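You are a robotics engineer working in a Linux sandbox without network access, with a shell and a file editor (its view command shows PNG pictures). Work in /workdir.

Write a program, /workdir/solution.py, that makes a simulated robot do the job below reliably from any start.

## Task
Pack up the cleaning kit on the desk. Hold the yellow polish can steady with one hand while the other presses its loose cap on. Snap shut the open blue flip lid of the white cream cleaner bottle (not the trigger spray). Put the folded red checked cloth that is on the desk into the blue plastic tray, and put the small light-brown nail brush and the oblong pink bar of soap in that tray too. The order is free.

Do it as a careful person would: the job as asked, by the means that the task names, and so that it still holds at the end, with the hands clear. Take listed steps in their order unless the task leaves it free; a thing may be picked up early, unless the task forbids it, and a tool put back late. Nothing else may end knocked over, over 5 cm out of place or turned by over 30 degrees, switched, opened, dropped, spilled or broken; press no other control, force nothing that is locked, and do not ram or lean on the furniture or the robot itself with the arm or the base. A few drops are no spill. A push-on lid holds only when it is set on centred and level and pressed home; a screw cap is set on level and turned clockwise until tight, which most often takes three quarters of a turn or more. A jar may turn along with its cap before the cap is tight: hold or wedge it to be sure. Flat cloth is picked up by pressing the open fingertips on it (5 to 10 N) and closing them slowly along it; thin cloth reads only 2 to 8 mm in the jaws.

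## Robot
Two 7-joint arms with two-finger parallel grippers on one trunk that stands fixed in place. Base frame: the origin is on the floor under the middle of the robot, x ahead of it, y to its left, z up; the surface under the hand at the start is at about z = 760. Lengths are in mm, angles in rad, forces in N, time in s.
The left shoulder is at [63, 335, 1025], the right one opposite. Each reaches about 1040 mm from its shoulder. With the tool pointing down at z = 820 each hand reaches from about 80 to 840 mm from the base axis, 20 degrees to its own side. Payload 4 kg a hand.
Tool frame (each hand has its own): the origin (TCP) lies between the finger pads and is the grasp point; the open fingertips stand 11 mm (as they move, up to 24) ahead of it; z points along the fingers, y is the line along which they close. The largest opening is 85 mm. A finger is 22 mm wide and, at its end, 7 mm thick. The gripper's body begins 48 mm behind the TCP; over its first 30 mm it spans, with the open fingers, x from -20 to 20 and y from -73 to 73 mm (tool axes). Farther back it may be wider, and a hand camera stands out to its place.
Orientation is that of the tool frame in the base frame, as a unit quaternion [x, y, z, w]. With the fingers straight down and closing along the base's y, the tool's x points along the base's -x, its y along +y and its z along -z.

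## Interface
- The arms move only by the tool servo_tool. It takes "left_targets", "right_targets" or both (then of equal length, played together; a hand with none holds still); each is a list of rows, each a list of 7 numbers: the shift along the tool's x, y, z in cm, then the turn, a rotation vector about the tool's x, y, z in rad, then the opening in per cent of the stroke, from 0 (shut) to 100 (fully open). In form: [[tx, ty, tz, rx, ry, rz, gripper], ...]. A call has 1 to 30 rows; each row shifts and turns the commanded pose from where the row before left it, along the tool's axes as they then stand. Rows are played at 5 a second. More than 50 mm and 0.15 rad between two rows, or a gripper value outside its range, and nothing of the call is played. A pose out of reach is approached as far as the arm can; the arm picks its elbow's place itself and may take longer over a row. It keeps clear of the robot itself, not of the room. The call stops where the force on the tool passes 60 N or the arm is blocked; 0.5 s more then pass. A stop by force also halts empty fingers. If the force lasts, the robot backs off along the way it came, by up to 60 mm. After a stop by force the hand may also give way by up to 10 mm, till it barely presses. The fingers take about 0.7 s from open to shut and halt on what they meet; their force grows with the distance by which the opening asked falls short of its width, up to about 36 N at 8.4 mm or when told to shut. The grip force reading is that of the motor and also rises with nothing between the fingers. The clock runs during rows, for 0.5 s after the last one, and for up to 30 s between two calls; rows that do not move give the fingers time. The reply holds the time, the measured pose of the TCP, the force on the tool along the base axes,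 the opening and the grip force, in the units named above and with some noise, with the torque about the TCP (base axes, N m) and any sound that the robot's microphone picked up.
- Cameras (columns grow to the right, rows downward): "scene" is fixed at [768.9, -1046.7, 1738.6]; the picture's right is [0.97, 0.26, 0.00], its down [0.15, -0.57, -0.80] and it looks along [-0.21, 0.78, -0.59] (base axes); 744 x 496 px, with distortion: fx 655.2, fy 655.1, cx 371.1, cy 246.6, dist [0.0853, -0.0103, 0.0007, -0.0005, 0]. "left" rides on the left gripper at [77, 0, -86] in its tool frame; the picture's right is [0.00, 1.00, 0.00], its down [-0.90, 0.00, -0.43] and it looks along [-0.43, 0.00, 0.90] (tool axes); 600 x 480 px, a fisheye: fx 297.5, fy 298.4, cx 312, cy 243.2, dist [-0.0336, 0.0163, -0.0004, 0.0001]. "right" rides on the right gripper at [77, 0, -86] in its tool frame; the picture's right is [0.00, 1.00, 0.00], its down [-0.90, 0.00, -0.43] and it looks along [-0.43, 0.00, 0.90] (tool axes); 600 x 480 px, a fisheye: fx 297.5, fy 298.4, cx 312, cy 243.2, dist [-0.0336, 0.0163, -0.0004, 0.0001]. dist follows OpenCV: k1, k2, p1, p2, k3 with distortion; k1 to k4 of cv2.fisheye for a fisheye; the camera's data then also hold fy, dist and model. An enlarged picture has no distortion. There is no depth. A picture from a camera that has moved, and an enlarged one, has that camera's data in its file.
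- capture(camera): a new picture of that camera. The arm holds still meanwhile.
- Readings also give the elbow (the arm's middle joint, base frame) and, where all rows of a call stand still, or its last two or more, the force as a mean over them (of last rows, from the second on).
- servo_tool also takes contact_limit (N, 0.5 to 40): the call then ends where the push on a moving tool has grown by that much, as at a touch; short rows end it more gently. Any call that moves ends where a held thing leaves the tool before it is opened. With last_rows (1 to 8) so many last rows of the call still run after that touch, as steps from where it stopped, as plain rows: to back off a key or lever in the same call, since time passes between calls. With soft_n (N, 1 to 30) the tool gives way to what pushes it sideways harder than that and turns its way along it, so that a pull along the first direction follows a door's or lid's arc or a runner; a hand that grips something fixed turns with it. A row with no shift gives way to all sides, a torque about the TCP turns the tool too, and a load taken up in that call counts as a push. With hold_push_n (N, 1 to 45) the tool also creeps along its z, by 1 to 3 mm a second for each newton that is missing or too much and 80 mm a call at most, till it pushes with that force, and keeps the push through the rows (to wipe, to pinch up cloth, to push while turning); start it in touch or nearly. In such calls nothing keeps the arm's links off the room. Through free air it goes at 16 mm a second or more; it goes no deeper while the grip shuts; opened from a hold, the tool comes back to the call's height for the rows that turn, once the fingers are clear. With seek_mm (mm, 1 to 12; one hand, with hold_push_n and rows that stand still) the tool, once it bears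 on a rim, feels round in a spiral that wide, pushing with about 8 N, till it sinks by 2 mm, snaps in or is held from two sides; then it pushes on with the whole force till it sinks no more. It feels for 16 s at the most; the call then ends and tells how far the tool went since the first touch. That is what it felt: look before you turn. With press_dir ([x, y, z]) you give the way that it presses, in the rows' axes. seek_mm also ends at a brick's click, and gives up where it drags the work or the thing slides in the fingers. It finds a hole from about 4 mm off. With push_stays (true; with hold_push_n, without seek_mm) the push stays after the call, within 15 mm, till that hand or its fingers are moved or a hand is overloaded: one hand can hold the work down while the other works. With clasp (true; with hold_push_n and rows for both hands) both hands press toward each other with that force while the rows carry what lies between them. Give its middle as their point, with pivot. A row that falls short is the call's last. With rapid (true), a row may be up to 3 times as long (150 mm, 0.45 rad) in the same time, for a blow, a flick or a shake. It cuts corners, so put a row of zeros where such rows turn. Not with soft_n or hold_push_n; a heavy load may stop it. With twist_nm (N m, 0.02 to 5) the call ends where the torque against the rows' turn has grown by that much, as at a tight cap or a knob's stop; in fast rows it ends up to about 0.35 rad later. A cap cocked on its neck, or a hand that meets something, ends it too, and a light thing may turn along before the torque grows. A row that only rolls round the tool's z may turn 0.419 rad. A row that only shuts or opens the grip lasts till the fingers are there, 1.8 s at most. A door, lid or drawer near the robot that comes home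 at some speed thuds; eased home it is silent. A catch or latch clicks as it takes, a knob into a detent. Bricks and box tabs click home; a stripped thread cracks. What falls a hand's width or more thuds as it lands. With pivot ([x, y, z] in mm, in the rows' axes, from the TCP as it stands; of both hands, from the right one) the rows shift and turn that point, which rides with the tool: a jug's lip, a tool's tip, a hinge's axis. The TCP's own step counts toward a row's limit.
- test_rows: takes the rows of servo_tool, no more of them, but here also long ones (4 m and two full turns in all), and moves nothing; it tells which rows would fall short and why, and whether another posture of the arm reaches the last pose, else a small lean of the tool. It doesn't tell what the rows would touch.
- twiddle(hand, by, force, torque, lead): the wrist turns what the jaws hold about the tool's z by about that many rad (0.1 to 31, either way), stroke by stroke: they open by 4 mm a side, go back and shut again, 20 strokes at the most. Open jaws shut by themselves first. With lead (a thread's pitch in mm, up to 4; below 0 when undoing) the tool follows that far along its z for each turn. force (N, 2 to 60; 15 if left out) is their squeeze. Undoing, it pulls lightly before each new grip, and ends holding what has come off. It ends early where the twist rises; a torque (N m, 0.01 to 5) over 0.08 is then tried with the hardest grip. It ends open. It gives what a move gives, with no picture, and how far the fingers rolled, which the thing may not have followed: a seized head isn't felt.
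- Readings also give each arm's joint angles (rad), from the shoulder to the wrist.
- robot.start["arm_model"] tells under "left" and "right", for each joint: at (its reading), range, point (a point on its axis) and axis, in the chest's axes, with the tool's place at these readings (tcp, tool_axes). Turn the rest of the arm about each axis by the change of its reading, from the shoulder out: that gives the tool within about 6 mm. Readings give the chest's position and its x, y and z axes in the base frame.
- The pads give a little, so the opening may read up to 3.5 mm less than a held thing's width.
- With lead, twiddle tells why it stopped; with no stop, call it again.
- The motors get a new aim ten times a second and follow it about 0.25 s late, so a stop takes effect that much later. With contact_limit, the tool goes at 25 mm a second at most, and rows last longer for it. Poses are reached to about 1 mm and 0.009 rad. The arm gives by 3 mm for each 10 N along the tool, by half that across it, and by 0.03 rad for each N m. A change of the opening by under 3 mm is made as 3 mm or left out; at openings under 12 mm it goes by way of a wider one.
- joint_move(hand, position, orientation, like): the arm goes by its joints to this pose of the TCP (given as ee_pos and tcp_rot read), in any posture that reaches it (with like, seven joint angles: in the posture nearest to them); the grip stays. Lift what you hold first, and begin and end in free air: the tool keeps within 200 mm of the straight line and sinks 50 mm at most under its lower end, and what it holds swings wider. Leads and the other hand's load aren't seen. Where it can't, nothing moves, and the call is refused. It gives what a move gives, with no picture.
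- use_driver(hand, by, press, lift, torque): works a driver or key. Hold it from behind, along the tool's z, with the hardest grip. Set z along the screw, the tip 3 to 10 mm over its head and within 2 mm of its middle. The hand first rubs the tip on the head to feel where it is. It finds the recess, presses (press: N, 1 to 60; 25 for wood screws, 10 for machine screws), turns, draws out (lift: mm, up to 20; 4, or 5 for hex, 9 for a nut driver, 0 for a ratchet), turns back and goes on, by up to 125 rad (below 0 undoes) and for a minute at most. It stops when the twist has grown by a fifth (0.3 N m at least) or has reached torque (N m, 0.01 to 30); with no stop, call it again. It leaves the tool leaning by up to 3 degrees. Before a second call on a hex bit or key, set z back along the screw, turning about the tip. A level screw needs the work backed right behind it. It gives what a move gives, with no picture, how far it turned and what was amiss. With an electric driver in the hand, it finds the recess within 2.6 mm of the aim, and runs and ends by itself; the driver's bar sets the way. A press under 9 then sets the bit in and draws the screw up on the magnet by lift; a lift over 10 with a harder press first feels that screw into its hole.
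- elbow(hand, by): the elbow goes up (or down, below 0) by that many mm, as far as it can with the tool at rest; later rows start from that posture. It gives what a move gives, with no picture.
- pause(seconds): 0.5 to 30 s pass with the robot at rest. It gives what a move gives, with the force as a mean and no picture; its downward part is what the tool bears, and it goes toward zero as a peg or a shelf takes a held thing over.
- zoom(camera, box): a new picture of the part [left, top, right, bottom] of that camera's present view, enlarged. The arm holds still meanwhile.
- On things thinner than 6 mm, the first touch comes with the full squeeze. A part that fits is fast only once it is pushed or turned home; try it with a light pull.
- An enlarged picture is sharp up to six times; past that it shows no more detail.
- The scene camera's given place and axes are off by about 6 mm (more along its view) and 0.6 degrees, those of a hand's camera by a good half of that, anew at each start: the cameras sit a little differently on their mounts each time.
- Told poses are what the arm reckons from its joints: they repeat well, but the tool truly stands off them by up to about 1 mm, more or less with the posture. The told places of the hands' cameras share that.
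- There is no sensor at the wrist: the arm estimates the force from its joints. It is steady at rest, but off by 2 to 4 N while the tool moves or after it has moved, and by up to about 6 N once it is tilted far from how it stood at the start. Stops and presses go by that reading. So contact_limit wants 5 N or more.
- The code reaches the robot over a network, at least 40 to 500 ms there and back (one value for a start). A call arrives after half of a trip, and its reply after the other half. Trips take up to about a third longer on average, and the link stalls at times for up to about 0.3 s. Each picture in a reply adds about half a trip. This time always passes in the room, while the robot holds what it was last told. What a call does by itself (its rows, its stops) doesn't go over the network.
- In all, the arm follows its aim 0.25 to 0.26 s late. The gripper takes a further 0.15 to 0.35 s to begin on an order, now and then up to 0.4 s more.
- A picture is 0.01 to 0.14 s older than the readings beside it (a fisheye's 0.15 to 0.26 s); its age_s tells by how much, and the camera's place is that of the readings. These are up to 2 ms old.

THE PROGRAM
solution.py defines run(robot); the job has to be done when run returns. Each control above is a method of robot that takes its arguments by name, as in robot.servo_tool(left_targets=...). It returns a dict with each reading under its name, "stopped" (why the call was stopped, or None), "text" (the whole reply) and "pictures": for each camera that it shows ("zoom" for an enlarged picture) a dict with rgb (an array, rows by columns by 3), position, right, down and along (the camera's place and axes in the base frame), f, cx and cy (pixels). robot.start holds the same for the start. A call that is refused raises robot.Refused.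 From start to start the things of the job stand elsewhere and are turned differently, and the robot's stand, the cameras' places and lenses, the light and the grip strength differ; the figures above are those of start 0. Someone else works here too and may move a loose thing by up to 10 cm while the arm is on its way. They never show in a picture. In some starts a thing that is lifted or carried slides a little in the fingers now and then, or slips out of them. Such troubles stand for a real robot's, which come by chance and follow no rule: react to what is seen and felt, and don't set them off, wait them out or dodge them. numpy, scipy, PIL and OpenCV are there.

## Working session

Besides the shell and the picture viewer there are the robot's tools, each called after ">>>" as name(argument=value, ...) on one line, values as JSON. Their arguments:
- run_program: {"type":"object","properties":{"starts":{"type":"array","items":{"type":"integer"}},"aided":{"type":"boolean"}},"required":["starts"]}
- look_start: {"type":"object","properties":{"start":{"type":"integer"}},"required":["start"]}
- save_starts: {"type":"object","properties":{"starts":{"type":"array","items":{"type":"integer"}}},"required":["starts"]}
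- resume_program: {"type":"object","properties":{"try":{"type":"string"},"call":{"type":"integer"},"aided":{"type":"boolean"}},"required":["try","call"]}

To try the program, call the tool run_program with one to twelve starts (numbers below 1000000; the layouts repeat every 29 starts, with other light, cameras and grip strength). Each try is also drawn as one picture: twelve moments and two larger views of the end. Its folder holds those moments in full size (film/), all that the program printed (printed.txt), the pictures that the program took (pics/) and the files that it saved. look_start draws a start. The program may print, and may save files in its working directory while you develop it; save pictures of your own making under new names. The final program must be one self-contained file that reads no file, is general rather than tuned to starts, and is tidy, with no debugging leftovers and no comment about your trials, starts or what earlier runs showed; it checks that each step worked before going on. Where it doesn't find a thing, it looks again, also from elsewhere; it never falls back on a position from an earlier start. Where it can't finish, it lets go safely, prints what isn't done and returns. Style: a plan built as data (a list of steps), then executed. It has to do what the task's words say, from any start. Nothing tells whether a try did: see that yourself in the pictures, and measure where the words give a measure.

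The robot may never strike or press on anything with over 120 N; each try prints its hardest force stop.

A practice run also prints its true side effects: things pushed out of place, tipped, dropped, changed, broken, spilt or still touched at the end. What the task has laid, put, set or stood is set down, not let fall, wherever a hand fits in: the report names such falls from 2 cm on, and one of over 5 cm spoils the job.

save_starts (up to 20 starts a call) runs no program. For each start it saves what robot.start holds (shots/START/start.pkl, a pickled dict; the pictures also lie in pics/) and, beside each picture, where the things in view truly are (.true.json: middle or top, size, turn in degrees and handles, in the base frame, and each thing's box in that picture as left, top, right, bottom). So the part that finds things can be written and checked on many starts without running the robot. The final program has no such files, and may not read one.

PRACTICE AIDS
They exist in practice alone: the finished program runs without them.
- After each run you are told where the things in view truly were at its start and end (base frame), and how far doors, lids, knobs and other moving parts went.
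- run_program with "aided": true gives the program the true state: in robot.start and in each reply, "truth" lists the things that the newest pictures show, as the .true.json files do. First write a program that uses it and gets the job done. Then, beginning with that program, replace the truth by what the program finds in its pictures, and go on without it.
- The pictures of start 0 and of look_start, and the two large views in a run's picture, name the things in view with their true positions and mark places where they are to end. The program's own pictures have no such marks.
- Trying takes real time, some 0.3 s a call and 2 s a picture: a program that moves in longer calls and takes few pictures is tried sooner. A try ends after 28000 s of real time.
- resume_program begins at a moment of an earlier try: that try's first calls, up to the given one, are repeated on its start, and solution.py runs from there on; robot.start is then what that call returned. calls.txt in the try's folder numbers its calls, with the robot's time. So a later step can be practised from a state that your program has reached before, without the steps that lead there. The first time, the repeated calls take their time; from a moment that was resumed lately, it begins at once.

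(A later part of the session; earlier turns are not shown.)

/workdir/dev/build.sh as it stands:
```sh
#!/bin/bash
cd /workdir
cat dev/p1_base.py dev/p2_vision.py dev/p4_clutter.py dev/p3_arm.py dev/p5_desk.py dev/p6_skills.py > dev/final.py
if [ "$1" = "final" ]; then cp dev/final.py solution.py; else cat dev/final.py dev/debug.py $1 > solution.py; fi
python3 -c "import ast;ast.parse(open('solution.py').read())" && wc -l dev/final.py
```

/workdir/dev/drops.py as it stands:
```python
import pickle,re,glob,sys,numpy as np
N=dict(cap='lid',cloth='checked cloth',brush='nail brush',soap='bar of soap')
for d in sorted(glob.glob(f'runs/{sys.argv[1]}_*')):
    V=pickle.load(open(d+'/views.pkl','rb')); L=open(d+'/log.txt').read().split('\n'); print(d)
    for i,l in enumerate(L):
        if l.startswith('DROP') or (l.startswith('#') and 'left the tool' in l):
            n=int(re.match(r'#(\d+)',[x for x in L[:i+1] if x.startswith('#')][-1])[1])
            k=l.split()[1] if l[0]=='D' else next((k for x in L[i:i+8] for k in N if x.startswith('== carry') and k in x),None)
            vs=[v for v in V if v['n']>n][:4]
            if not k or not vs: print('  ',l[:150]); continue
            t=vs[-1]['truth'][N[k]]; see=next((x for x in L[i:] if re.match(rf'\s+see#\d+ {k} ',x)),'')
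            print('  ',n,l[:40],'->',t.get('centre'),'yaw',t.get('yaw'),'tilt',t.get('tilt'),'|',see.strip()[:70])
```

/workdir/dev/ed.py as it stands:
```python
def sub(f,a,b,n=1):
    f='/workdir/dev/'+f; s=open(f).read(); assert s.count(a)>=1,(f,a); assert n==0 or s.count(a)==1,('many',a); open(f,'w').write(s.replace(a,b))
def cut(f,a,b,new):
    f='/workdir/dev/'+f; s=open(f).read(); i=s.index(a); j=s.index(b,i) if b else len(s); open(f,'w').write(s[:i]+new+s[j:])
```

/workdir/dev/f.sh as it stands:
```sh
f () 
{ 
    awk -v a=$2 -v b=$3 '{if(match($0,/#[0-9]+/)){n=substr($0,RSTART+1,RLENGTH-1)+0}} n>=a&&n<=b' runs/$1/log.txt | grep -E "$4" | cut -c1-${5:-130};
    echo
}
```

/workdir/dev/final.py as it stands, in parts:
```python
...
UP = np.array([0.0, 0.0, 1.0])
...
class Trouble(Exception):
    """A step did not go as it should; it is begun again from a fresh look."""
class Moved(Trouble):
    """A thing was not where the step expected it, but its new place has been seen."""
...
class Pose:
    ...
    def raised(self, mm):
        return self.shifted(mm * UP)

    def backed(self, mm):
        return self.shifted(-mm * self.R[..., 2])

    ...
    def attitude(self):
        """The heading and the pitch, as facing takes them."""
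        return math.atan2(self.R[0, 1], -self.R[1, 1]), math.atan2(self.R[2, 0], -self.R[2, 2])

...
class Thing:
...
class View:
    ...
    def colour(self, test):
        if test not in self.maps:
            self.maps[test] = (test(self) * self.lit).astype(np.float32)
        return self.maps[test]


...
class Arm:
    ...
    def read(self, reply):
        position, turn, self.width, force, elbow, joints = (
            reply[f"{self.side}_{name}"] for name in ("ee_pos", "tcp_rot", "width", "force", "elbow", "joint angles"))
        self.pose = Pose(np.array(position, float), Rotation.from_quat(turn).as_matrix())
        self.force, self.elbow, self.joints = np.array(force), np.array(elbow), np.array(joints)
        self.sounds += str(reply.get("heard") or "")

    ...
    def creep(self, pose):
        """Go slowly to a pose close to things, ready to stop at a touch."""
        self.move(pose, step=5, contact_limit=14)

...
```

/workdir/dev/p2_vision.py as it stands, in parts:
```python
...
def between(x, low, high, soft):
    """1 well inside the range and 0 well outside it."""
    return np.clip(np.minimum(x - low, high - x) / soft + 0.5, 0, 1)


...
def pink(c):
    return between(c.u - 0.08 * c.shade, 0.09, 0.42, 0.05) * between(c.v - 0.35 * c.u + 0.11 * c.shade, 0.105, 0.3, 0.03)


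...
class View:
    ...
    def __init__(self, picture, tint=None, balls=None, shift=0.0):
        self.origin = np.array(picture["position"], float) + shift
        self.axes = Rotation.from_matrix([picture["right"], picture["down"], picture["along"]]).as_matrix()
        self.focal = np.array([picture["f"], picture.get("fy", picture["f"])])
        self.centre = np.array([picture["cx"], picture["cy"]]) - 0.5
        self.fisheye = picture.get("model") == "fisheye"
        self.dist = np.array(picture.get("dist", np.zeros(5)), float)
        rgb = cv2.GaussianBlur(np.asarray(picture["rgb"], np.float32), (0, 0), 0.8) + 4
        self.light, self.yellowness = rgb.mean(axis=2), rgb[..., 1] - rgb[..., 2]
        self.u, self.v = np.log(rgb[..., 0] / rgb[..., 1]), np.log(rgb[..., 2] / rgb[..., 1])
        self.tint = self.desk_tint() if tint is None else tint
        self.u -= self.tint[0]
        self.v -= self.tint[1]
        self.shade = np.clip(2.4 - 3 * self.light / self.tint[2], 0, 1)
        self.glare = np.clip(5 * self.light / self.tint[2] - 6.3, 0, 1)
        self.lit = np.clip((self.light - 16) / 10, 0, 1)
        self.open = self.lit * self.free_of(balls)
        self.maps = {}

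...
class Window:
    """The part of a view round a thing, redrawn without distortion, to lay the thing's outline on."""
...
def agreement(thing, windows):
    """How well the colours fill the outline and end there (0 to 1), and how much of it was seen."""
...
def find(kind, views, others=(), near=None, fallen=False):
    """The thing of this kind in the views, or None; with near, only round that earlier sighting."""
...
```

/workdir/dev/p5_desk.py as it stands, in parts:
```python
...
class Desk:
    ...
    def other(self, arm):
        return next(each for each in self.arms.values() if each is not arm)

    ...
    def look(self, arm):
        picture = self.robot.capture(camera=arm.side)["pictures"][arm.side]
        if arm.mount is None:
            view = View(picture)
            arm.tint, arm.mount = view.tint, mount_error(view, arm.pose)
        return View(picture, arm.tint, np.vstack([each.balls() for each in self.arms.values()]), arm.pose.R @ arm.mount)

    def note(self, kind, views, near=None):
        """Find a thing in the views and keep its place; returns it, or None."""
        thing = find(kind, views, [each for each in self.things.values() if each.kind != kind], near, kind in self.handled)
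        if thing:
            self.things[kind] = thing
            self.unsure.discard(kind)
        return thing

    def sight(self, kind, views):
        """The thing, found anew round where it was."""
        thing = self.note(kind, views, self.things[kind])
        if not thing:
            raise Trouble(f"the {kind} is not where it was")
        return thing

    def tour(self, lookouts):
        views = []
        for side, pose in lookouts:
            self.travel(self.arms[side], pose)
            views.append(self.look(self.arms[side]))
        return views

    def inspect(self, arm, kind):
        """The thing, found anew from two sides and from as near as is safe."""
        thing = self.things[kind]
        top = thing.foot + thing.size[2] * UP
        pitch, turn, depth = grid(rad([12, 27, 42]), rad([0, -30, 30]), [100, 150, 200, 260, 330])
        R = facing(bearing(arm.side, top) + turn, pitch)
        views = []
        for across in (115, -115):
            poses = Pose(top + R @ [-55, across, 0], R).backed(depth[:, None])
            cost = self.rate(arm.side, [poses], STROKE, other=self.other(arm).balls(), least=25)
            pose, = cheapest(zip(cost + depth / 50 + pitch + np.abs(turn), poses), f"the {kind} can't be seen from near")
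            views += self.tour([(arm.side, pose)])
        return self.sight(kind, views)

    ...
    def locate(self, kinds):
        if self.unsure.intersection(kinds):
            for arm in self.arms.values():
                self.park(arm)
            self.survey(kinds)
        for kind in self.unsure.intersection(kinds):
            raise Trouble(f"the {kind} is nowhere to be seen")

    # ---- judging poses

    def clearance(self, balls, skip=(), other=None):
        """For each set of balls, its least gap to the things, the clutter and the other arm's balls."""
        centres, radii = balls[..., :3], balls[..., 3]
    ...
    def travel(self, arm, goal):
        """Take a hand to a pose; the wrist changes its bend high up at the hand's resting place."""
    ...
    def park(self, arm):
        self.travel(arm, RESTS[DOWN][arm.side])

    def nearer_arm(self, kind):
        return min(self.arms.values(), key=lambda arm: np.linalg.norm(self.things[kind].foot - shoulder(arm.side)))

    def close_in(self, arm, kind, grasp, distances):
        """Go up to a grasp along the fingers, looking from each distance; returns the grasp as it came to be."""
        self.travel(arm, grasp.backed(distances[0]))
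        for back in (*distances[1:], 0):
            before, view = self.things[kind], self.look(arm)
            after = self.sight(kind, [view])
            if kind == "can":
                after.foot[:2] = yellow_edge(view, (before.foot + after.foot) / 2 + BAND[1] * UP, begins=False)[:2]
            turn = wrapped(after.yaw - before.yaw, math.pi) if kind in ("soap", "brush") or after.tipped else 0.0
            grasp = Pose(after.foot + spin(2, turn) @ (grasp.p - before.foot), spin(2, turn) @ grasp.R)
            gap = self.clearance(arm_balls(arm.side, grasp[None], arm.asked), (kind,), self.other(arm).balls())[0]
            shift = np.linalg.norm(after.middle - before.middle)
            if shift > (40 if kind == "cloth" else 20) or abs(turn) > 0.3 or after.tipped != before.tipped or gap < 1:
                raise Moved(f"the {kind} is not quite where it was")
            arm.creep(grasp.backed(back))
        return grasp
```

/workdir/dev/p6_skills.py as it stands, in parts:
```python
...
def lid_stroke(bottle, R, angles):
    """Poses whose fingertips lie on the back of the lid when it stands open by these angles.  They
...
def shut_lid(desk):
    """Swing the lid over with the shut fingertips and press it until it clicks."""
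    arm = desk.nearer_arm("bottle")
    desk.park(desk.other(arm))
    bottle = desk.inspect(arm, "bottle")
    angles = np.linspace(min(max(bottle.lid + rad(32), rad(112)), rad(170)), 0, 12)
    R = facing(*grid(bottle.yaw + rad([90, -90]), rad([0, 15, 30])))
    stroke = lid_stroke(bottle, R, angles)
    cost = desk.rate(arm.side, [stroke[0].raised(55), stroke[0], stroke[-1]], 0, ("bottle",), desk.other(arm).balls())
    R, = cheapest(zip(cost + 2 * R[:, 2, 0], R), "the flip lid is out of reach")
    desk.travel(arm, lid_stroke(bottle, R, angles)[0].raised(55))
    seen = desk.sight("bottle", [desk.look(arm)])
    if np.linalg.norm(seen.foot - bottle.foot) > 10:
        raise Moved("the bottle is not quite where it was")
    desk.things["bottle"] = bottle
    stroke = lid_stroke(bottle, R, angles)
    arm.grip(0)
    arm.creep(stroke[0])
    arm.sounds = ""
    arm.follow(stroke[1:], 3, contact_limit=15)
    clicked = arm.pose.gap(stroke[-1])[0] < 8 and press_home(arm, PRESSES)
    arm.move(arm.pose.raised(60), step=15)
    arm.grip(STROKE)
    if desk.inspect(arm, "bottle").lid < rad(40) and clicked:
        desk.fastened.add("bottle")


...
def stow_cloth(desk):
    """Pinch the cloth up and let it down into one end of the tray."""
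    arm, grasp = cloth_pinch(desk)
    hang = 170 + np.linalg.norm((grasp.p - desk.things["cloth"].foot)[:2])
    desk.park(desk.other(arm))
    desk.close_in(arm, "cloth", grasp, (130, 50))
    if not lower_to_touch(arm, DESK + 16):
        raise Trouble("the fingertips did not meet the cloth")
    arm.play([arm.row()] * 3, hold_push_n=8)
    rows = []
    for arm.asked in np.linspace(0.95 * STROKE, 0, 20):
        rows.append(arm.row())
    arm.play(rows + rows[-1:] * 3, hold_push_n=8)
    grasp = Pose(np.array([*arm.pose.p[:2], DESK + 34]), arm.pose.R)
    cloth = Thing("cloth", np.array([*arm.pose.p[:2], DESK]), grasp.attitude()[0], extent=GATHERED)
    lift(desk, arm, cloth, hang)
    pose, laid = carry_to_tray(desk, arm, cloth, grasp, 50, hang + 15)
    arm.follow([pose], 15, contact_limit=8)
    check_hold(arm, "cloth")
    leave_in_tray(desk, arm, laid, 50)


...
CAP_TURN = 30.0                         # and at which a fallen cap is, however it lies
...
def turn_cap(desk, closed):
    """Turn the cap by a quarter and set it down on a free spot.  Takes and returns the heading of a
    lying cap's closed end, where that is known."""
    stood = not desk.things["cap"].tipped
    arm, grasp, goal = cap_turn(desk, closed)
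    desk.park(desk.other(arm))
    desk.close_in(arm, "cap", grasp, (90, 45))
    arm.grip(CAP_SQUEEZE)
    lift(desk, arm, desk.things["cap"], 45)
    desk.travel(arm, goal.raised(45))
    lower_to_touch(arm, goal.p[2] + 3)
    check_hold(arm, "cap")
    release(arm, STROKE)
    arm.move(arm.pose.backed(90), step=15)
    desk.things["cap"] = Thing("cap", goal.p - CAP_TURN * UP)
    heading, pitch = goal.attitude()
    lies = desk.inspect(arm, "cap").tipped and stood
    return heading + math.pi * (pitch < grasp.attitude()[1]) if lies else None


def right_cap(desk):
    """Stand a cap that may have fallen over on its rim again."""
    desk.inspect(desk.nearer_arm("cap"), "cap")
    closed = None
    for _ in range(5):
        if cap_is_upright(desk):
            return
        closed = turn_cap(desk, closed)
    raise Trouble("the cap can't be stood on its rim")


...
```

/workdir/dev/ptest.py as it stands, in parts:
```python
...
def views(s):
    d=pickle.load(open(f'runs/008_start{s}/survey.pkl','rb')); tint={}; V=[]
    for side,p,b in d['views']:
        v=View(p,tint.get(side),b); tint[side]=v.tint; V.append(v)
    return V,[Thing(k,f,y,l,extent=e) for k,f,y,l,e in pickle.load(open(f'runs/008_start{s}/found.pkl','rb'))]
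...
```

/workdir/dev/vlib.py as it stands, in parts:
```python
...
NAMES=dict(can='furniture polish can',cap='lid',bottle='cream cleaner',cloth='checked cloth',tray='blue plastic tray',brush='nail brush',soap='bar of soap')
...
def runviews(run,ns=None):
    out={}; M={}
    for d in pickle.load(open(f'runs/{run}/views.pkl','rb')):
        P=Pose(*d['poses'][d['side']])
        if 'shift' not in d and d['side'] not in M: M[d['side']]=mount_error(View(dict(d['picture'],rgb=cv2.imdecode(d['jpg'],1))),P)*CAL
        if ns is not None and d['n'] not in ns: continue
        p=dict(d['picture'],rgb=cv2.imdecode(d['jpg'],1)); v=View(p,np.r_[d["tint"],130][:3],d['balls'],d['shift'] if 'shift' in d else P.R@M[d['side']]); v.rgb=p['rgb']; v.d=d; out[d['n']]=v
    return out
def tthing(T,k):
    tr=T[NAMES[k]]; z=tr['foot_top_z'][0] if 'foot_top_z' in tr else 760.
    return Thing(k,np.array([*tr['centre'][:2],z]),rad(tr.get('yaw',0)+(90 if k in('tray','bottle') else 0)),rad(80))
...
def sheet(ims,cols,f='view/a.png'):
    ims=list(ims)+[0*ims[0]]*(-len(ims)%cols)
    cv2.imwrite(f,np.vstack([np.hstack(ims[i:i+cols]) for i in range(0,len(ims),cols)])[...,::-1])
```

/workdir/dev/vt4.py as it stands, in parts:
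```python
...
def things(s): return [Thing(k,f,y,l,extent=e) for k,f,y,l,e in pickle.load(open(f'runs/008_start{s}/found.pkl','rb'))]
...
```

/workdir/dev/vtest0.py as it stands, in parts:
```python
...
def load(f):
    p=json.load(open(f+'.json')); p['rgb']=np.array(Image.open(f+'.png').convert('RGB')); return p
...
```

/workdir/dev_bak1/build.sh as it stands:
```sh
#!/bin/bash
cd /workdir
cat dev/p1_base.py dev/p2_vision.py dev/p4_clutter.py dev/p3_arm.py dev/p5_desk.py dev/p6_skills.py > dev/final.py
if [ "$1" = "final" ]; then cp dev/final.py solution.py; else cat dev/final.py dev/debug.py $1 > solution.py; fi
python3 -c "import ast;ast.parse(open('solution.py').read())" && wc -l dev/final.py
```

```bash
cd /workdir && source dev/f.sh && f 016_start34 55 90 'see|JUMP|TROUB|==' && f 016_start37 44 66 'see|JUMP|TROUB|==' && grep -h -E "STOP|JUMP" runs/016_*/log.txt | grep -v touch | cut -c1-200; grep -h -E "HEARD" runs/016_*/log.txt | cut -c1-140
```

```text
   see#60 tray 2 [566,-33] 6  q0.85 err[-1,2] 0d z790 tilt0
   see#69 soap 2 NONE {'centre': [648.0, -63.0, 779.0], 'yaw': -24.0, 'tilt': 0, 'foot_top_z': [764.0, 794.0], 'n': 69}    
TROUBLE the soap is not where it was
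== let_go left cpu21
== let_go right cpu21
== carry_out put the soap in the tray cpu21
   see#79 can 4 [925,213] 0  q0.80 err[1,1] z857 tilt0
   see#79 cap 4 [849,-89] 0  q0.87 err[-1,1] z786 tilt0
   see#79 bottle 4 [670,-249] -79 lid0 q0.88 err[0,1] -169d z863 tilt0
   see#79 tray 4 [567,-35] 6  q0.88 err[0,-0] -0d z790 tilt0
   see#79 cloth 4 [536,-30] 90  [140,140,30] err[10,-11] z783 tiltNone
   see#79 soap 4 [647,-64] 158  q0.71 err[-1,-1] 2d z779 tilt0
   see#79 brush 4 [788,30] 76  q0.88 err[0,1] 0d z777 tilt0
== carry_out put the nail brush in the tray cpu26
   see#83 brush 1 [789,29] 77  q0.79 err[1,-0] 1d z777 tilt0
   see#85 brush 1 [789,29] 77  q0.78 err[1,-0] 1d z777 tilt0

   see#48 cloth 2 [516,-38] 83  [137,190,30] err[11,5] z783 tiltNone
== carry_out put the soap in the tray cpu14
   see#50 soap 1 [781,266] 15  q0.91 err[-1,0] 0d z775 tilt0
   JUMP#50-51 bar of soap [782,266,775] [723,243,775] 15.0 15.0 0
   see#52 soap 1 [718,241] 17  q0.88 err[-5,-2] 2d z775 tilt0
TROUBLE the soap is not quite where it was
== let_go left cpu15
== let_go right cpu15
== carry_out put the soap in the tray cpu15
   see#54 soap 1 [721,243] 15  q0.91 err[-2,-0] 0d z775 tilt0
   see#56 soap 1 [722,242] 16  q0.86 err[-1,-1] 1d z775 tilt0
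   JUMP#57-58 bar of soap [723,243,775] [727,238,775] 15.0 1.0 4
   see#62 tray 2 [502,-95] 83  q0.90 err[-1,2] -0d z790 tilt0

   JUMP#34-35 checked cloth [468,177,764] [472,177,770] None None None
   JUMP#34-35 checked cloth [468,277,764] [471,280,770] None None None
   JUMP#35-36 checked cloth [468,177,764] [473,178,770] None None None
   JUMP#35-36 checked cloth [568,277,764] [572,280,770] None None None
   JUMP#138-139 lid [749,112,950] [924,212,955] 16.0 16.0 0
   JUMP#35-36 checked cloth [518,227,764] [522,228,770] None None None
   JUMP#34-35 checked cloth [468,227,764] [472,229,771] None None None
   JUMP#50-51 bar of soap [782,266,775] [723,243,775] 15.0 15.0 0
   JUMP#57-58 bar of soap [723,243,775] [727,238,775] 15.0 1.0 4
   JUMP#132-133 lid [802,-348,950] [732,-227,950] 42.0 41.0 0
   JUMP#134-135 lid [732,-227,956] [733,-227,950] 42.0 41.0 0
#19 t51 r 6 12 [571.3,-359.1,998.5] [-2,0] F[-2,-2,10] w0.0 J[-0.3,1.3,0.1,1.3,-0.1]  HEARD click 
#110 t246 r 6 20 [683.1,-106.9,958.1] [-30,12] F[-4,-2,20] w56.4 J[0.2,0.9,0,1.3,-0.9]  HEARD snap [cap [-3,1,8] t0]
#19 t57 r 6 12 [569.2,-261,998.6] [-2,0] F[-2,-1,13] w0.0 J[-0.3,1.3,0.2,1.3,-0.3]  HEARD click 
#109 t267 r 6 20 [771.7,23.6,957.2] [60,32] F[-5,-3,19] w56.3 J[-0.7,0.7,0.3,1,0.6]  HEARD snap [cap [-4,-1,6] t0]
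#20 t57 r 6 20 [570,-360.7,998.9] [-3,0] F[-3,-0,20] w0.0 J[-0.3,1.3,0.1,1.3,-0.1]  HEARD click 
#119 t263 r 6 28 [832.2,-107.1,1001.4] [-15,33] F[-3,1,28] w0.0 J[0.3,0.6,0.1,1.1,-0.7]  HEARD snap 
#20 t52 r 6 20 [675.4,-259.1,1000.8] [-0,16] F[-2,-0,18] w0.0 J[-0.3,1.2,0.2,1.1,-0.3]  HEARD click 
#134 t304 r 6 28 [748.4,112.9,1001.1] [30,33] F[-4,-1,28] w0.0 J[-0,0.7,0.1,0.9,-0.1]  HEARD snap 
#20 t56 r 6 20 [620.2,-308.7,999] [-1,0] F[-4,0,18] w0.0 J[-0.3,1.1,0.2,1.4,-0.2]  HEARD click 
#110 t246 r 6 20 [689.4,169.2,957.4] [30,32] F[0,0,19] w56.0 J[-0.1,0.8,0.3,0.8,-0.3]  HEARD snap [cap [-4,1,6] t0]
#19 t53 r 6 12 [571.1,-306.8,998.9] [1,0] F[-3,-2,13] w0.0 J[-0.3,1.3,0.2,1.3,-0.2]  HEARD click 
#127 t280 r 6 28 [801.6,-347.5,1001.2] [-15,24] F[-6,2,27] w0.0 J[-0.3,0.8,0.4,1.1,-0.4]  HEARD snap 
```

```bash
cd /workdir && source dev/f.sh && f 015_start30 180 260 'see.*cap|JUMP|TROUB|==|DROP' 150; f 015_start36 200 280 'see.*cap|JUMP|TROUB|==|DROP' 150
```

```text
   see#182 cap 1 [837,-55] 56 tip1 q0.89 err[-1,1] z789 tilt90
   see#184 cap 1 [837,-55] 57 tip1 q0.90 err[-1,1] z789 tilt90
   see#195 cap 2 [624,209] 0  q0.60 err[1,1] z786 tilt180
   see#202 cap 1 [621,202] 0  q0.84 err[-2,-6] z786 tilt180
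   see#204 cap 1 [621,192] 173 tip1 q0.74 err[-2,-16] z786 tilt180
TROUBLE the cap is not quite where it was
== let_go left cpu66
== let_go right cpu66
== carry_out press the cap on the can cpu66
   see#208 cap 2 [624,209] 0  q0.59 err[1,1] z786 tilt180
   see#215 cap 1 [621,203] 0  q0.85 err[-2,-5] z786 tilt180
   see#217 cap 1 [622,193] 173 tip1 q0.75 err[-1,-15] z786 tilt180
TROUBLE the cap is not quite where it was
== let_go left cpu69
== let_go right cpu69
== carry_out press the cap on the can cpu69
   see#221 cap 2 [624,210] 0  q0.58 err[1,2] z786 tilt180
   see#228 cap 1 [621,203] 0  q0.85 err[-2,-5] z786 tilt180
   see#230 cap 1 [623,194] 173 tip1 q0.75 err[-0,-14] z786 tilt180
TROUBLE the cap is not quite where it was
== let_go left cpu72
== let_go right cpu72
== park left cpu72
== park right cpu72

== carry_out press the cap on the can cpu71
   see#212 cap 4 [611,-28] 0  q0.71 err[1,-1] z786 tilt180
   see#216 cap 2 [612,-27] 0  q0.82 err[2,-0] z786 tilt180
   see#224 cap 1 [608,-28] 0  q0.60 err[-2,-1] z786 tilt180
   see#226 cap 1 [607,-27] 0  q0.62 err[-3,-0] z786 tilt180
   see#237 cap 2 [682,-113] 0  q0.82 err[1,2] z788 tilt90
   see#254 cap 1 [682,-113] 31 tip1 q0.90 err[-1,1] z789 tilt90
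TROUBLE the cap is not quite where it was
== let_go right cpu84
== let_go left cpu84
== carry_out press the cap on the can cpu84
   see#260 cap 2 [685,-115] 31 tip1 q0.88 err[2,-1] z789 tilt90
   see#264 cap 1 [682,-113] 29 tip1 q0.88 err[-1,1] z789 tilt90
   see#266 cap 1 [681,-113] 29 tip1 q0.74 err[-2,1] z789 tilt90
   see#277 cap 2 [696,-111] 0  q0.81 err[1,-0] z786 tilt180
```

```bash
cd /workdir && cat dev/v7.py; grep -h -E "see.*soap 2" runs/01[36]_*/log.txt | cut -c1-100; python3 dev/v7.py 016_start34:69:soap:2 016_start34:79:soap:4 015_start30:204:cap:2 015_start30:195:cap:2 015_start36:237:cap:2
```

```text
# v7.py run:n:kind ... : plain crops round the true place in the 4 views up to call n
exec(open('dev/vlib.py').read())
ims=[]
for a in sys.argv[1:]:
    run,n,k,c=(a.split(':')+['4'])[:4]; ns=[d['n'] for d in pickle.load(open(f'runs/{run}/views.pkl','rb')) if d['n']<=int(n)][-int(c):]
    V=runviews(run,ns); ctr=np.array(V[ns[-1]].d['truth'][NAMES[k]]['centre'],float)
    for v in V.values():
        u=v.project(ctr); h=(130 if k!='cloth' else 330)*298/np.linalg.norm(ctr-v.origin); s=150/h
        ims.append(cv2.warpAffine(v.rgb,np.array([[s,0,75-s*u[0]],[0,s,75-s*u[1]]]),(150,150),flags=cv2.INTER_CUBIC))
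sheet(ims,8)
   see#66 soap 2 [396,-178] 66  q0.70 err[0,-1] -1d z779 tilt0
   see#66 soap 2 [612,-69] 335  q0.80 err[1,-1] 1d z779 tilt0
   see#68 soap 2 [521,-177] 509  q0.73 err[-2,-1] -1d z779 tilt0
   see#69 soap 2 NONE {'centre': [648.0, -63.0, 779.0], 'yaw': -24.0, 'tilt': 0, 'foot_top_z': [764.
   see#68 soap 2 [532,-121] -49  q0.78 err[-2,-2] -2d z779 tilt0
   see#71 soap 2 [540,-172] -49  q0.75 err[-3,-2] -0d z779 tilt0
```

View /workdir/view/a.png

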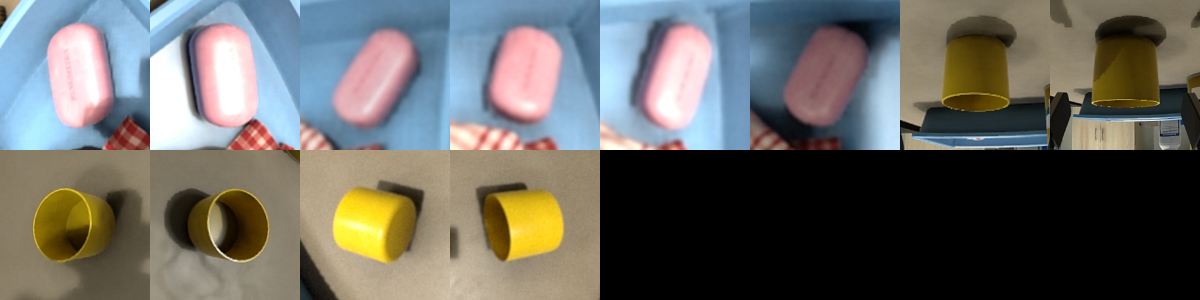

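```bash
cd /workdir && cat dev/v5.py dev/vt10.py
```

```text
exec(open('dev/vlib.py').read())
# usage: v5.py run:n:kind ...
ims=[]
for a in sys.argv[1:]:
    run,n,k=a.split(':'); n=int(n); ds=[d['n'] for d in pickle.load(open(f'runs/{run}/views.pkl','rb'))]; n=min(ds,key=lambda m:abs(m-n))
    v=runviews(run,[n])[n]; t=tthing(v.d['truth'],k); ims.append(crop(v,t,230,1.9))
    p=np.round(v.project(t.foot+[0,0,t.size[2]])).astype(int).clip(4,[595,475]); sl=np.s_[p[1]-4:p[1]+5,p[0]-4:p[0]+5]
    print(a,n,'u %.2f v %.2f light %.0f'%(v.u[sl].mean(),v.v[sl].mean(),v.light[sl].mean()))
sheet(ims,3)
# replay sightings: position error of each, with lid angle for the bottle
exec(open('dev/vlib.py').read())
import re
kinds=sys.argv[1].split(',')
for run in sys.argv[2:]:
    V=runviews(run); ns=list(V); line=run[4:]+':'
    for m in re.finditer(r'see#(\d+) (\w+) (\d+) ',open(f'runs/{run}/log.txt').read()):
        n,k,c=int(m[1]),m[2],int(m[3])
        if k not in kinds: continue
        i=ns.index(n); vs=[V[j] for j in ns[i-c+1:i+1]]; d=vs[-1].d
        if NAMES[k] not in d['truth']: continue
        th={a:Thing(a,f,y,l,extent=e) for a,(f,y,l,e,*_) in d['things'].items()}; tr=tthing(d['truth'],k); o=[t for a,t in th.items() if a!=k]
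        t=find(k,vs,o,(replace(tr,foot=tr.foot*[1,1,0]+[3,3,760]) if k in th else None))
        if t is None: line+=f' {k[:2]}{n}:NONE'; continue
        line+=' %s%d:%.1f'%(k[:2],c,np.linalg.norm((t.foot-tr.foot)[:2]))+(f'/{np.degrees(t.lid):.0f}/{np.degrees(wrapped(t.yaw-tr.yaw)):.0f}' if k=='bottle' else '')
    print(line,flush=True)
```

```bash
cd /workdir && python3 dev/v5.py 016_start34:66:soap 016_start34:69:soap 016_start29:66:soap 016_start32:68:soap 016_start37:71:soap 016_start35:68:soap; grep -E "see#6[0-9]|#6[0-9] " runs/016_start34/log.txt | cut -c1-100
```

```text
016_start34:66:soap 67 u 0.01 v 0.27 light 235
016_start34:69:soap 69 u -0.15 v 0.24 light 259
016_start29:66:soap 66 u 0.00 v 0.25 light 234
016_start32:68:soap 68 u -0.13 v 0.24 light 257
016_start37:71:soap 71 u -0.07 v 0.24 light 244
016_start35:68:soap 68 u -0.08 v 0.23 light 245
   see#60 tray 2 [566,-33] 6  q0.85 err[-1,2] 0d z790 tilt0
#61 t149 l 12 10 [644.9,-62.4,807.8] [-24,24] F[-0,-1,-3] w52.7 J[0.2,1.3,-0.2,0.5,-0.1]   [soap [-1
#62 t151 l 11 6 [645.3,-62.8,788.5] [-24,24] F[-1,0,-0] w52.7 J[0.2,1.3,-0.2,0.5,-0.1] STOP r9 touch
#63 t153 l 2 [644.6,-62.8,788.6] [-24,24] F[-0,-1,-1] w68.0 J[0.2,1.3,-0.2,0.5,-0.1]   [soap [-1,-1,
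#64 t154 l 5 [644.1,-61.9,863.6] [-24,24] F[-1,0,-2] w68.0 J[0.3,1.3,-0.2,0.6,-0.1]   
#65 t156 l 2 [644.6,-62.9,863.5] [-23,24] F[-1,0,-2] w85.1 J[0.3,1.3,-0.2,0.6,-0.1]   
#66 t158 l 4 [521.2,-117.1,879.2] [-34,12] F[-1,0,-0] w85.1 J[0.2,1.3,-0.1,0.9,-0.1]   
#68 t161 l 7 [651.9,72.4,880.7] [-34,12] F[1,1,-0] w85.1 J[0.1,1.2,-0.2,0.9,0.3]   
   see#69 soap 2 NONE {'centre': [648.0, -63.0, 779.0], 'yaw': -24.0, 'tilt': 0, 'foot_top_z': [764.
```

View /workdir/view/a.png

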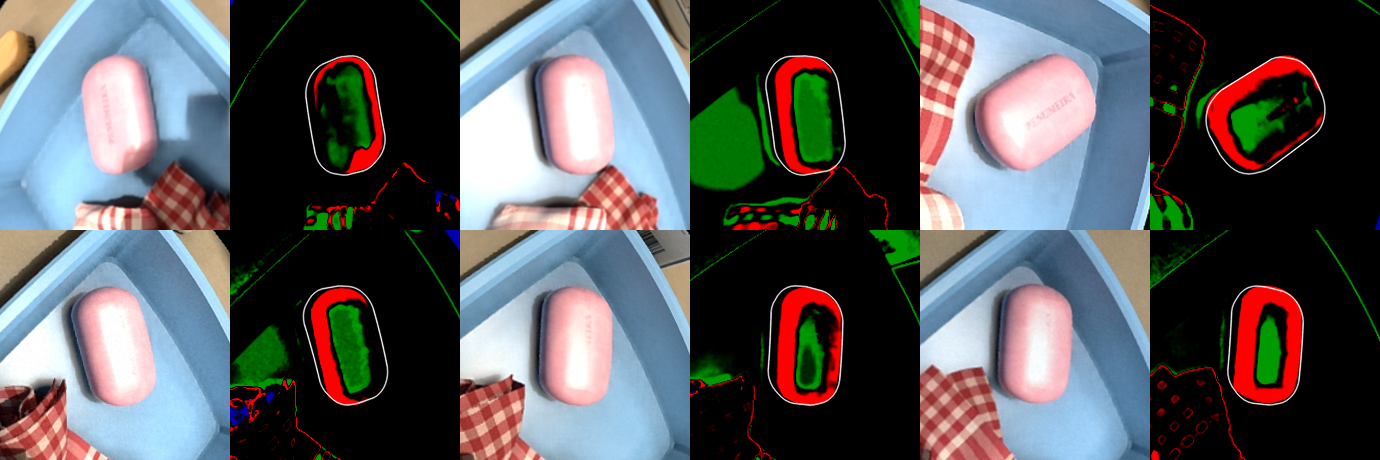

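```bash
cd /workdir && cp -r dev dev_bak2 && cat > /tmp/e1.py <<'EOF'
exec(open('/workdir/dev/ed.py').read())
sub('p2_vision.py','''    return between(c.u - 0.08 * c.shade, 0.09, 0.42, 0.05) * between(c.v - 0.35 * c.u + 0.11 * c.shade, 0.105, 0.3, 0.03)
''','''    return (between(c.u - 0.08 * c.shade, 0.09 - 0.18 * c.clipped, 0.42, 0.05)
            * between(c.v - 0.35 * c.u + 0.11 * c.shade, 0.105, 0.3 + 0.05 * c.clipped, 0.03))
''')
sub('p2_vision.py','''        self.glare = np.clip(5 * self.light / self.tint[2] - 6.3, 0, 1)
''','''        self.clipped = np.clip((rgb[..., 0] - 250) / 6, 0, 1)   # where the red is more than the camera can take
        self.glare = np.clip(5 * self.light / self.tint[2] - 6.3, self.clipped, 1)
''')
EOF
python3 /tmp/e1.py && dev/build.sh && python3 dev/v5.py 016_start34:66:soap 016_start34:69:soap 016_start29:66:soap 016_start32:68:soap 016_start37:71:soap 016_start35:68:soap
cat > dev/vt12.py <<'EOF'
# replay sightings: quality and error of each
exec(open('dev/vlib.py').read())
import re
kinds=sys.argv[1].split(',')
for run in sys.argv[2:]:
    V=runviews(run); ns=list(V); line=run[4:]+':'
    for m in re.finditer(r'see#(\d+) (\w+) (\d+) (.*)',open(f'runs/{run}/log.txt').read()):
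        n,k,c=int(m[1]),m[2],int(m[3])
        if k not in kinds: continue
        i=ns.index(n); vs=[V[j] for j in ns[i-c+1:i+1]]; d=vs[-1].d
        if NAMES[k] not in d['truth']: continue
        th={a:Thing(a,f,y,l,extent=e) for a,(f,y,l,e,*_) in d['things'].items()}; tr=tthing(d['truth'],k); o=[t for a,t in th.items() if a!=k]
        t=find(k,vs,o,(replace(tr,foot=tr.foot*[1,1,0]+[3,3,760]) if k in th else None))
        old=re.search(r'q(\S+)',m[4]); old=old[1][1:] if old else '-'
        if t is None: line+=f' {k[:2]}{n}:NONE({old})'; continue
        line+=' %s%d:%.1f/%s(%s)'%(k[:2],c,np.linalg.norm((t.foot-tr.foot)[:2]),('%.2f'%agreement(t,[Window(v,t,o,20) for v in vs])[0])[1:],old)
    print(line,flush=True)
EOF
python3 dev/vt12.py soap $(cd runs; ls -d 016_*)
```

```text
1583 dev/final.py
016_start34:66:soap 67 u 0.01 v 0.27 light 235
016_start34:69:soap 69 u -0.15 v 0.24 light 259
016_start29:66:soap 66 u 0.00 v 0.25 light 234
016_start32:68:soap 68 u -0.13 v 0.24 light 257
016_start37:71:soap 71 u -0.07 v 0.24 light 244
016_start35:68:soap 68 u -0.08 v 0.23 light 245
start29: so4:3.1/.87(.87) so1:1.4/.92(.91) so1:1.0/.91(.90) so2:1.1/.86(.70)
start31: so4:2.0/.76(.83) so1:1.0/.92(.92) so1:1.0/.92(.92) so2:2.0/.78(.80)
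start32: so4:2.5/.90(.90) so1:2.0/.91(.92) so1:0.4/.91(.91) so2:1.0/.78(.73)
start34: so4:1.0/.85(.84) so1:0.4/.90(.90) so1:1.0/.91(.91) so2:2.5/.76(-) so4:2.0/.77(.71)
start35: so4:1.7/.88(.90) so1:0.4/.90(.91) so1:0.4/.87(.87) so2:1.7/.78(.78)
start37: so4:1.3/.84(.84) so1:1.0/.91(.91) so1:5.5/.88(.88) so1:2.5/.91(.91) so1:1.0/.86(.86) so2:2.0/.80(.75)
```

View /workdir/view/a.png

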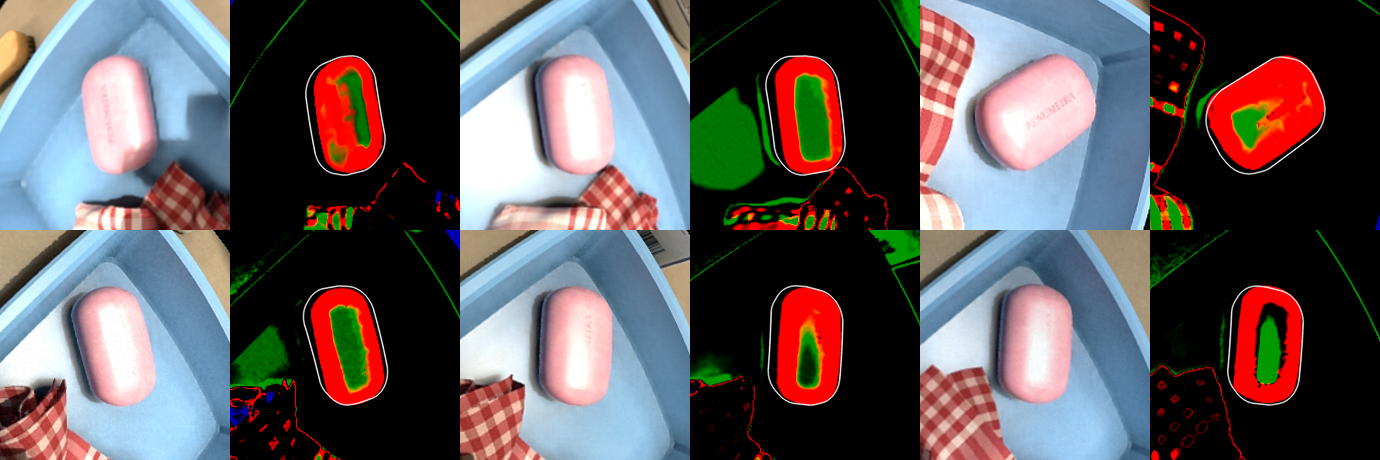

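```bash
cd /workdir && grep "see.*soap 4" runs/016_start31/log.txt; python3 - <<'EOF'
exec(open('dev/vlib.py').read())
ims=[]
for run in ('016_start31','016_start35'):
  ns=[d['n'] for d in pickle.load(open(f'runs/{run}/views.pkl','rb'))][:4]
  for v in runviews(run,ns).values():
    m=(np.dstack([v.colour(pink),v.clipped*.5,0*v.clipped])*255).astype(np.uint8)
    ims.append(cv2.resize(np.vstack([v.rgb,m]),None,fx=.33,fy=.33,interpolation=cv2.INTER_AREA))
    t=tthing(v.d['truth'],'soap') if 'bar of soap' in v.d['truth'] else None
sheet(ims,8)
EOF
```

```text
   see#8 soap 4 [814,153] -35  q0.83 err[2,-0] 3d z775 tilt0
```

View /workdir/view/a.png

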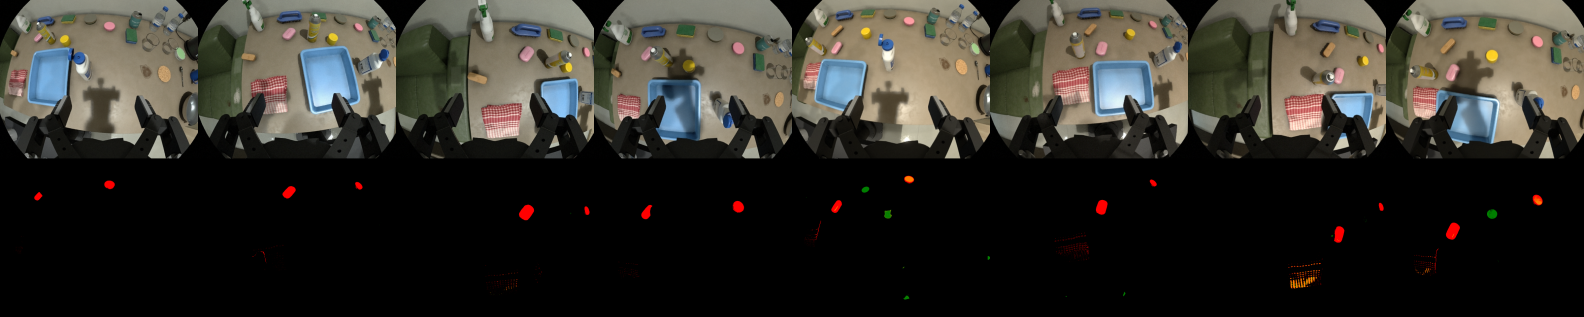

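```bash
cd /workdir && cat > /tmp/e2.py <<'EOF'
exec(open('/workdir/dev/ed.py').read())
sub('p5_desk.py','''        """Find a thing in the views and keep its place; returns it, or None."""
        thing = find(kind, views, [each for each in self.things.values() if each.kind != kind], near, kind in self.handled)
''','''        """Find a thing in the views and keep its place; returns it, or None.  It takes more than one
        view to tell which way up a thing has fallen."""
        others = [each for each in self.things.values() if each.kind != kind]
        thing = find(kind, views, others, near, fallen=kind in self.handled and len(views) > 1)
''')
sub('p5_desk.py','''    def tour(self, lookouts):''','''    def confirm(self, arm, kind, tolerance):
        """Make sure by one look that a thing is still where several views showed it."""
        before = self.things[kind]
        if np.linalg.norm(self.sight(kind, [self.look(arm)]).foot - before.foot) > tolerance:
            raise Moved(f"the {kind} is not quite where it was")
        self.things[kind] = before

    def tour(self, lookouts):''')
sub('p5_desk.py','found anew from two sides and','found anew from three sides and')
sub('p5_desk.py','for across in (115, -115):','for across in (115, 0, -115):')
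sub('p5_desk.py','''            raise Trouble(f"the {kind} is nowhere to be seen")
''','''            raise Trouble(f"the {kind} is nowhere to be seen")
        for kind in self.handled.intersection(kinds):
            arm = self.nearer_arm(kind)
            self.park(self.other(arm))
            self.inspect(arm, kind)
''')
sub('p5_desk.py','''            shift = np.linalg.norm(after.middle - before.middle)
            if shift > (40 if kind == "cloth" else 20) or abs(turn) > 0.3 or after.tipped != before.tipped or gap < 1:
''','''            if np.linalg.norm(after.foot - before.foot) > 20 or abs(turn) > 0.3 or gap < 1:
''')
sub('p6_skills.py','''    desk.travel(arm, lid_stroke(bottle, R, angles)[0].raised(55))
    seen = desk.sight("bottle", [desk.look(arm)])
    if np.linalg.norm(seen.foot - bottle.foot) > 10:
        raise Moved("the bottle is not quite where it was")
    desk.things["bottle"] = bottle
    stroke = lid_stroke(bottle, R, angles)
''','''    stroke = lid_stroke(bottle, R, angles)
    desk.travel(arm, stroke[0].raised(55))
    desk.confirm(arm, "bottle", 10)
''')
sub('p6_skills.py','''    desk.close_in(arm, "cloth", grasp, (130, 50))
''','''    desk.travel(arm, grasp.backed(130))
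    for back in (50, 0):
        desk.confirm(arm, "cloth", 45 if "cloth" in desk.handled else 25)
        arm.creep(grasp.backed(back))
''')
sub('p6_skills.py','''    desk.things["cap"] = Thing("cap", goal.p - CAP_TURN * UP)
    heading, pitch = goal.attitude()
''','''    heading, pitch = goal.attitude()
    desk.things["cap"] = Thing("cap", goal.p - CAP_TURN * UP, heading + math.pi / 2, tipped=int(stood))
''')
sub('p6_skills.py','''    desk.inspect(desk.nearer_arm("cap"), "cap")
    closed = None
''','''    closed = None
''')
EOF
python3 /tmp/e2.py && dev/build.sh && grep -h "see.*cloth 1" runs/01[36]*/log.txt | awk '{print $4,$6,$7}' | paste - - - - | head -20; source dev/f.sh;  f 015_start36 60 135 'see.*soap|JUMP|TROUB|==|DROP' 150; python3 dev/drops.py 015
```

```text
1594 dev/final.py
[527,230] [183,193,30] err[9,3]	[524,231] [182,191,30] err[6,4]	[524,-83] [181,140,30] err[3,2]	[478,232] [188,176,30] err[10,5]
[480,233] [188,183,30] err[12,6]	[432,-70] [188,148,30] err[5,-1]	[526,280] [175,192,30] err[8,3]	[525,278] [173,188,30] err[7,1]
[420,65] [132,172,30] err[5,9]	[530,234] [188,176,30] err[12,7]	[523,231] [181,192,30] err[5,4]	[428,-13] [136,182,30] err[7,4]
[527,232] [179,196,30] err[9,5]	[524,232] [181,191,30] err[6,5]	[538,-15] [140,188,30] err[9,7]	[480,233] [188,180,30] err[12,6]
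[480,233] [188,180,30] err[12,6]	[458,-96] [134,187,30] err[-0,0]	[476,231] [181,194,30] err[8,4]	[474,233] [184,184,30] err[6,6]
[492,-67] [135,178,30] err[8,6]	[526,179] [182,194,30] err[8,2]	[524,187] [196,184,30] err[6,10]	[468,-95] [191,137,30] err[-6,5]
[532,232] [188,176,30] err[14,5]	[530,234] [184,176,30] err[12,7]	[508,-72] [138,186,30] err[4,3]	[478,234] [188,180,30] err[10,7]
[476,231] [179,193,30] err[8,4]	[496,-13] [132,181,30] err[8,5]	[475,230] [179,189,30] err[7,3]	[477,232] [184,176,30] err[9,5]
[511,-41] [141,183,30] err[7,7]	[478,183] [188,184,30] err[10,6]	[477,179] [175,195,30] err[9,2]	[476,284] [188,188,30] err[8,7]
[474,284] [188,192,30] err[6,7]	[478,184] [192,184,30] err[10,7]	[475,181] [179,192,30] err[7,4]	[599,280] [129,197,30] err[31,3]
[603,282] [124,195,30] err[35,5]	[524,229] [181,195,30] err[6,2]	[524,230] [183,188,30] err[6,3]	[475,231] [179,192,30] err[7,4]
[475,231] [180,180,30] err[7,4]			
== carry_out put the soap in the tray cpu24
   see#74 soap 1 [839,304] 57  q0.92 err[3,2] -1d z775 tilt0
   see#76 soap 1 [837,303] 57  q0.91 err[1,1] -1d z775 tilt0
DROP soap 14 27 [559,35,876]
TROUBLE dropped soap
== let_go left cpu27
== let_go right cpu27
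== carry_out put the soap in the tray cpu27
   see#93 soap 4 NONE {'centre': [565.0, 77.0, 775.0], 'yaw': -28.0, 'tilt': 0, 'foot_top_z': [760.0, 790.0], 'n': 93}    
   see#101 soap 8 NONE {'centre': [565.0, 77.0, 775.0], 'yaw': -28.0, 'tilt': 0, 'foot_top_z': [760.0, 790.0], 'n': 101}    
   see#101 soap 4 [567,76] -29  q0.70 err[2,-1] -1d z775 tilt0
TROUBLE no grasp reaches the soap
== let_go left cpu35
== let_go right cpu35
== carry_out put the soap in the tray cpu35
   see#112 soap 4 [568,75] -29  q0.67 err[3,-2] -1d z775 tilt0
TROUBLE no grasp reaches the soap
== let_go left cpu41
== let_go right cpu41
== carry_out put the soap in the tray cpu41
   see#123 soap 4 [568,76] -29  q0.64 err[3,-1] -1d z775 tilt0
TROUBLE no grasp reaches the soap
== let_go left cpu47
== let_go right cpu47
== carry_out put the nail brush in the tray cpu47
   see#135 soap 4 [569,75] -28  q0.63 err[4,-2] -0d z775 tilt0

runs/015_start19
   40 DROP cloth 4 14 [527,39,987] -> [527.0, 116.0, 774.0] yaw None tilt None | see#51 cloth 4 [535,135] 74  [152,186,30] err[8,19] z774 tiltNone
   88 DROP soap 9 22 [417,72,877] -> [458.0, 132.0, 775.0] yaw -14.0 tilt 0 | see#100 soap 4 [457,131] 166  q0.87 err[-1,-1] 0d z775 tilt0
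   130 DROP brush 7 20 [623,-47,875] -> [685.0, -54.0, 777.0] yaw -7.0 tilt 0 | see#142 brush 4 [688,-53] -7  q0.84 err[3,1] 0d z777 tilt0
   183 DROP cap 3 13 [773,-32,968] -> [876.0, 12.0, 786.0] yaw -118.0 tilt 180 | see#199 cap 4 [876,17] 0  q0.82 err[0,5] z786 tilt180
runs/015_start30
   39 DROP cloth 5 16 [524,38,988] -> [534.0, 93.0, 771.0] yaw None tilt None | see#51 cloth 4 [536,93] 56  [127,198,30] err[2,0] z771 tiltNone
   83 DROP soap 13 24 [598,4,885] -> [567.0, -37.0, 785.0] yaw 2.0 tilt 177 | see#95 soap 4 [563,-37] -2 tip1 q0.71 err[-4,-0] -4d z785 tilt177
   106 DROP brush 5 18 [684,86,887] -> [694.0, 128.0, 778.0] yaw 7.0 tilt 90 | see#117 brush 4 [692,129] 368 tip1 q0.92 err[-2,1] 1d z778 tilt90
   158 DROP cap 3 14 [774,-32,968] -> [838.0, -56.0, 789.0] yaw 57.0 tilt 90 | see#174 cap 4 [836,-55] 53 tip1 q0.88 err[-2,1] z789 tilt90
runs/015_start33
   39 DROP cloth 5 12 [500,56,981] -> [504.0, 131.0, 781.0] yaw None tilt None | see#50 cloth 4 [512,138] 90  [100,204,30] err[8,7] z781 tiltNone
   99 DROP soap 8 22 [615,58,890] -> [661.0, 72.0, 775.0] yaw 121.0 tilt 0 | see#111 soap 4 [663,73] 120  q0.87 err[2,1] -1d z775 tilt0
   141 DROP brush 11 22 [518,-57,878] -> [573.0, -53.0, 782.0] yaw -102.0 tilt 90 | see#152 brush 4 [573,-51] 77 tip1 q0.76 err[0,2] -1d z782 tilt90
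   170 DROP cap 7 13 [784,-3,1030] -> [836.0, -192.0, 789.0] yaw -166.0 tilt 90 | see#187 cap 4 [837,-192] 194 tip1 q0.87 err[1,0] z789 tilt90
runs/015_start36
   39 DROP cloth 4 12 [459,56,982] -> [458.0, 112.0, 777.0] yaw None tilt None | see#50 cloth 4 [463,129] 88  [117,186,30] err[5,17] z777 tiltNone
   81 DROP soap 14 27 [559,35,876] -> [565.0, 77.0, 775.0] yaw -28.0 tilt 0 | see#93 soap 4 NONE {'centre': [565.0, 77.0, 775.0], 'yaw': -28.0, 'til
   146 DROP brush 7 21 [593,24,878] -> [654.0, 54.0, 777.0] yaw 167.0 tilt 0 | see#159 brush 4 [657,52] -13  q0.83 err[3,-2] -0d z777 tilt0
   197 DROP cap 5 13 [777,-45,1020] -> [610.0, -27.0, 786.0] yaw -22.0 tilt 180 | see#212 cap 4 [611,-28] 0  q0.71 err[1,-1] z786 tilt180
runs/015_start40
   40 DROP cloth 7 17 [444,18,991] -> [457.0, 93.0, 783.0] yaw None tilt None | see#51 cloth 4 [462,107] 39  [106,172,30] err[5,14] z783 tiltNone
   69 DROP soap 12 22 [550,-28,887] -> [606.0, 118.0, 775.0] yaw -100.0 tilt 180 | see#82 soap 4 [604,115] 79  q0.87 err[-2,-3] -1d z775 tilt180
   114 DROP brush 5 18 [548,117,869] -> [573.0, 158.0, 777.0] yaw 153.0 tilt 0 | see#125 brush 4 [573,157] -28  q0.77 err[-0,-1] -1d z777 tilt0
   163 DROP cap 5 13 [776,-31,1019] -> [919.0, -95.0, 821.0] yaw 105.0 tilt 110 | see#179 cap 4 [934,-97] -8 tip1 q0.63 err[15,-2] z821 tilt110
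```

```bash
cd /workdir && sed -i 's/desk.confirm(arm, "cloth", 45 if "cloth" in desk.handled else 25)/desk.confirm(arm, "cloth", 40)/' dev/p6_skills.py && grep -E "see.*cloth" runs/016_start34/log.txt; python3 - <<'EOF'
exec(open('dev/vlib.py').read())
ims=[]
run='016_start34'
ns=[d['n'] for d in pickle.load(open(f'runs/{run}/views.pkl','rb'))]
print(ns)
for v in runviews(run,[n for n in ns if n<9 or 28<n<36]).values():
    m=(np.dstack([v.colour(red),v.clipped*.5,v.glare*.7])*255).astype(np.uint8)
    ims.append(cv2.resize(np.vstack([v.rgb,m]),None,fx=.45,fy=.45,interpolation=cv2.INTER_AREA))
sheet(ims,6)
EOF
```

```text
   see#8 cloth 4 [574,276] 90  [192,176,30] err[6,-1] z765 tiltNone
   see#30 cloth 1 [599,280] 7  [129,197,30] err[31,3] z765 tiltNone
   see#32 cloth 1 [603,282] 10  [124,195,30] err[35,5] z765 tiltNone
   see#50 cloth 2 [528,-30] 90  [144,128,30] err[2,-11] z783 tiltNone
   see#79 cloth 4 [536,-30] 90  [140,140,30] err[10,-11] z783 tiltNone
[3, 4, 6, 8, 11, 13, 15, 25, 27, 30, 32, 40, 41, 48, 50, 52, 54, 59, 60, 67, 69, 72, 74, 76, 79, 83, 85, 90, 91, 98, 100, 105, 107, 113, 115, 121, 123]
```

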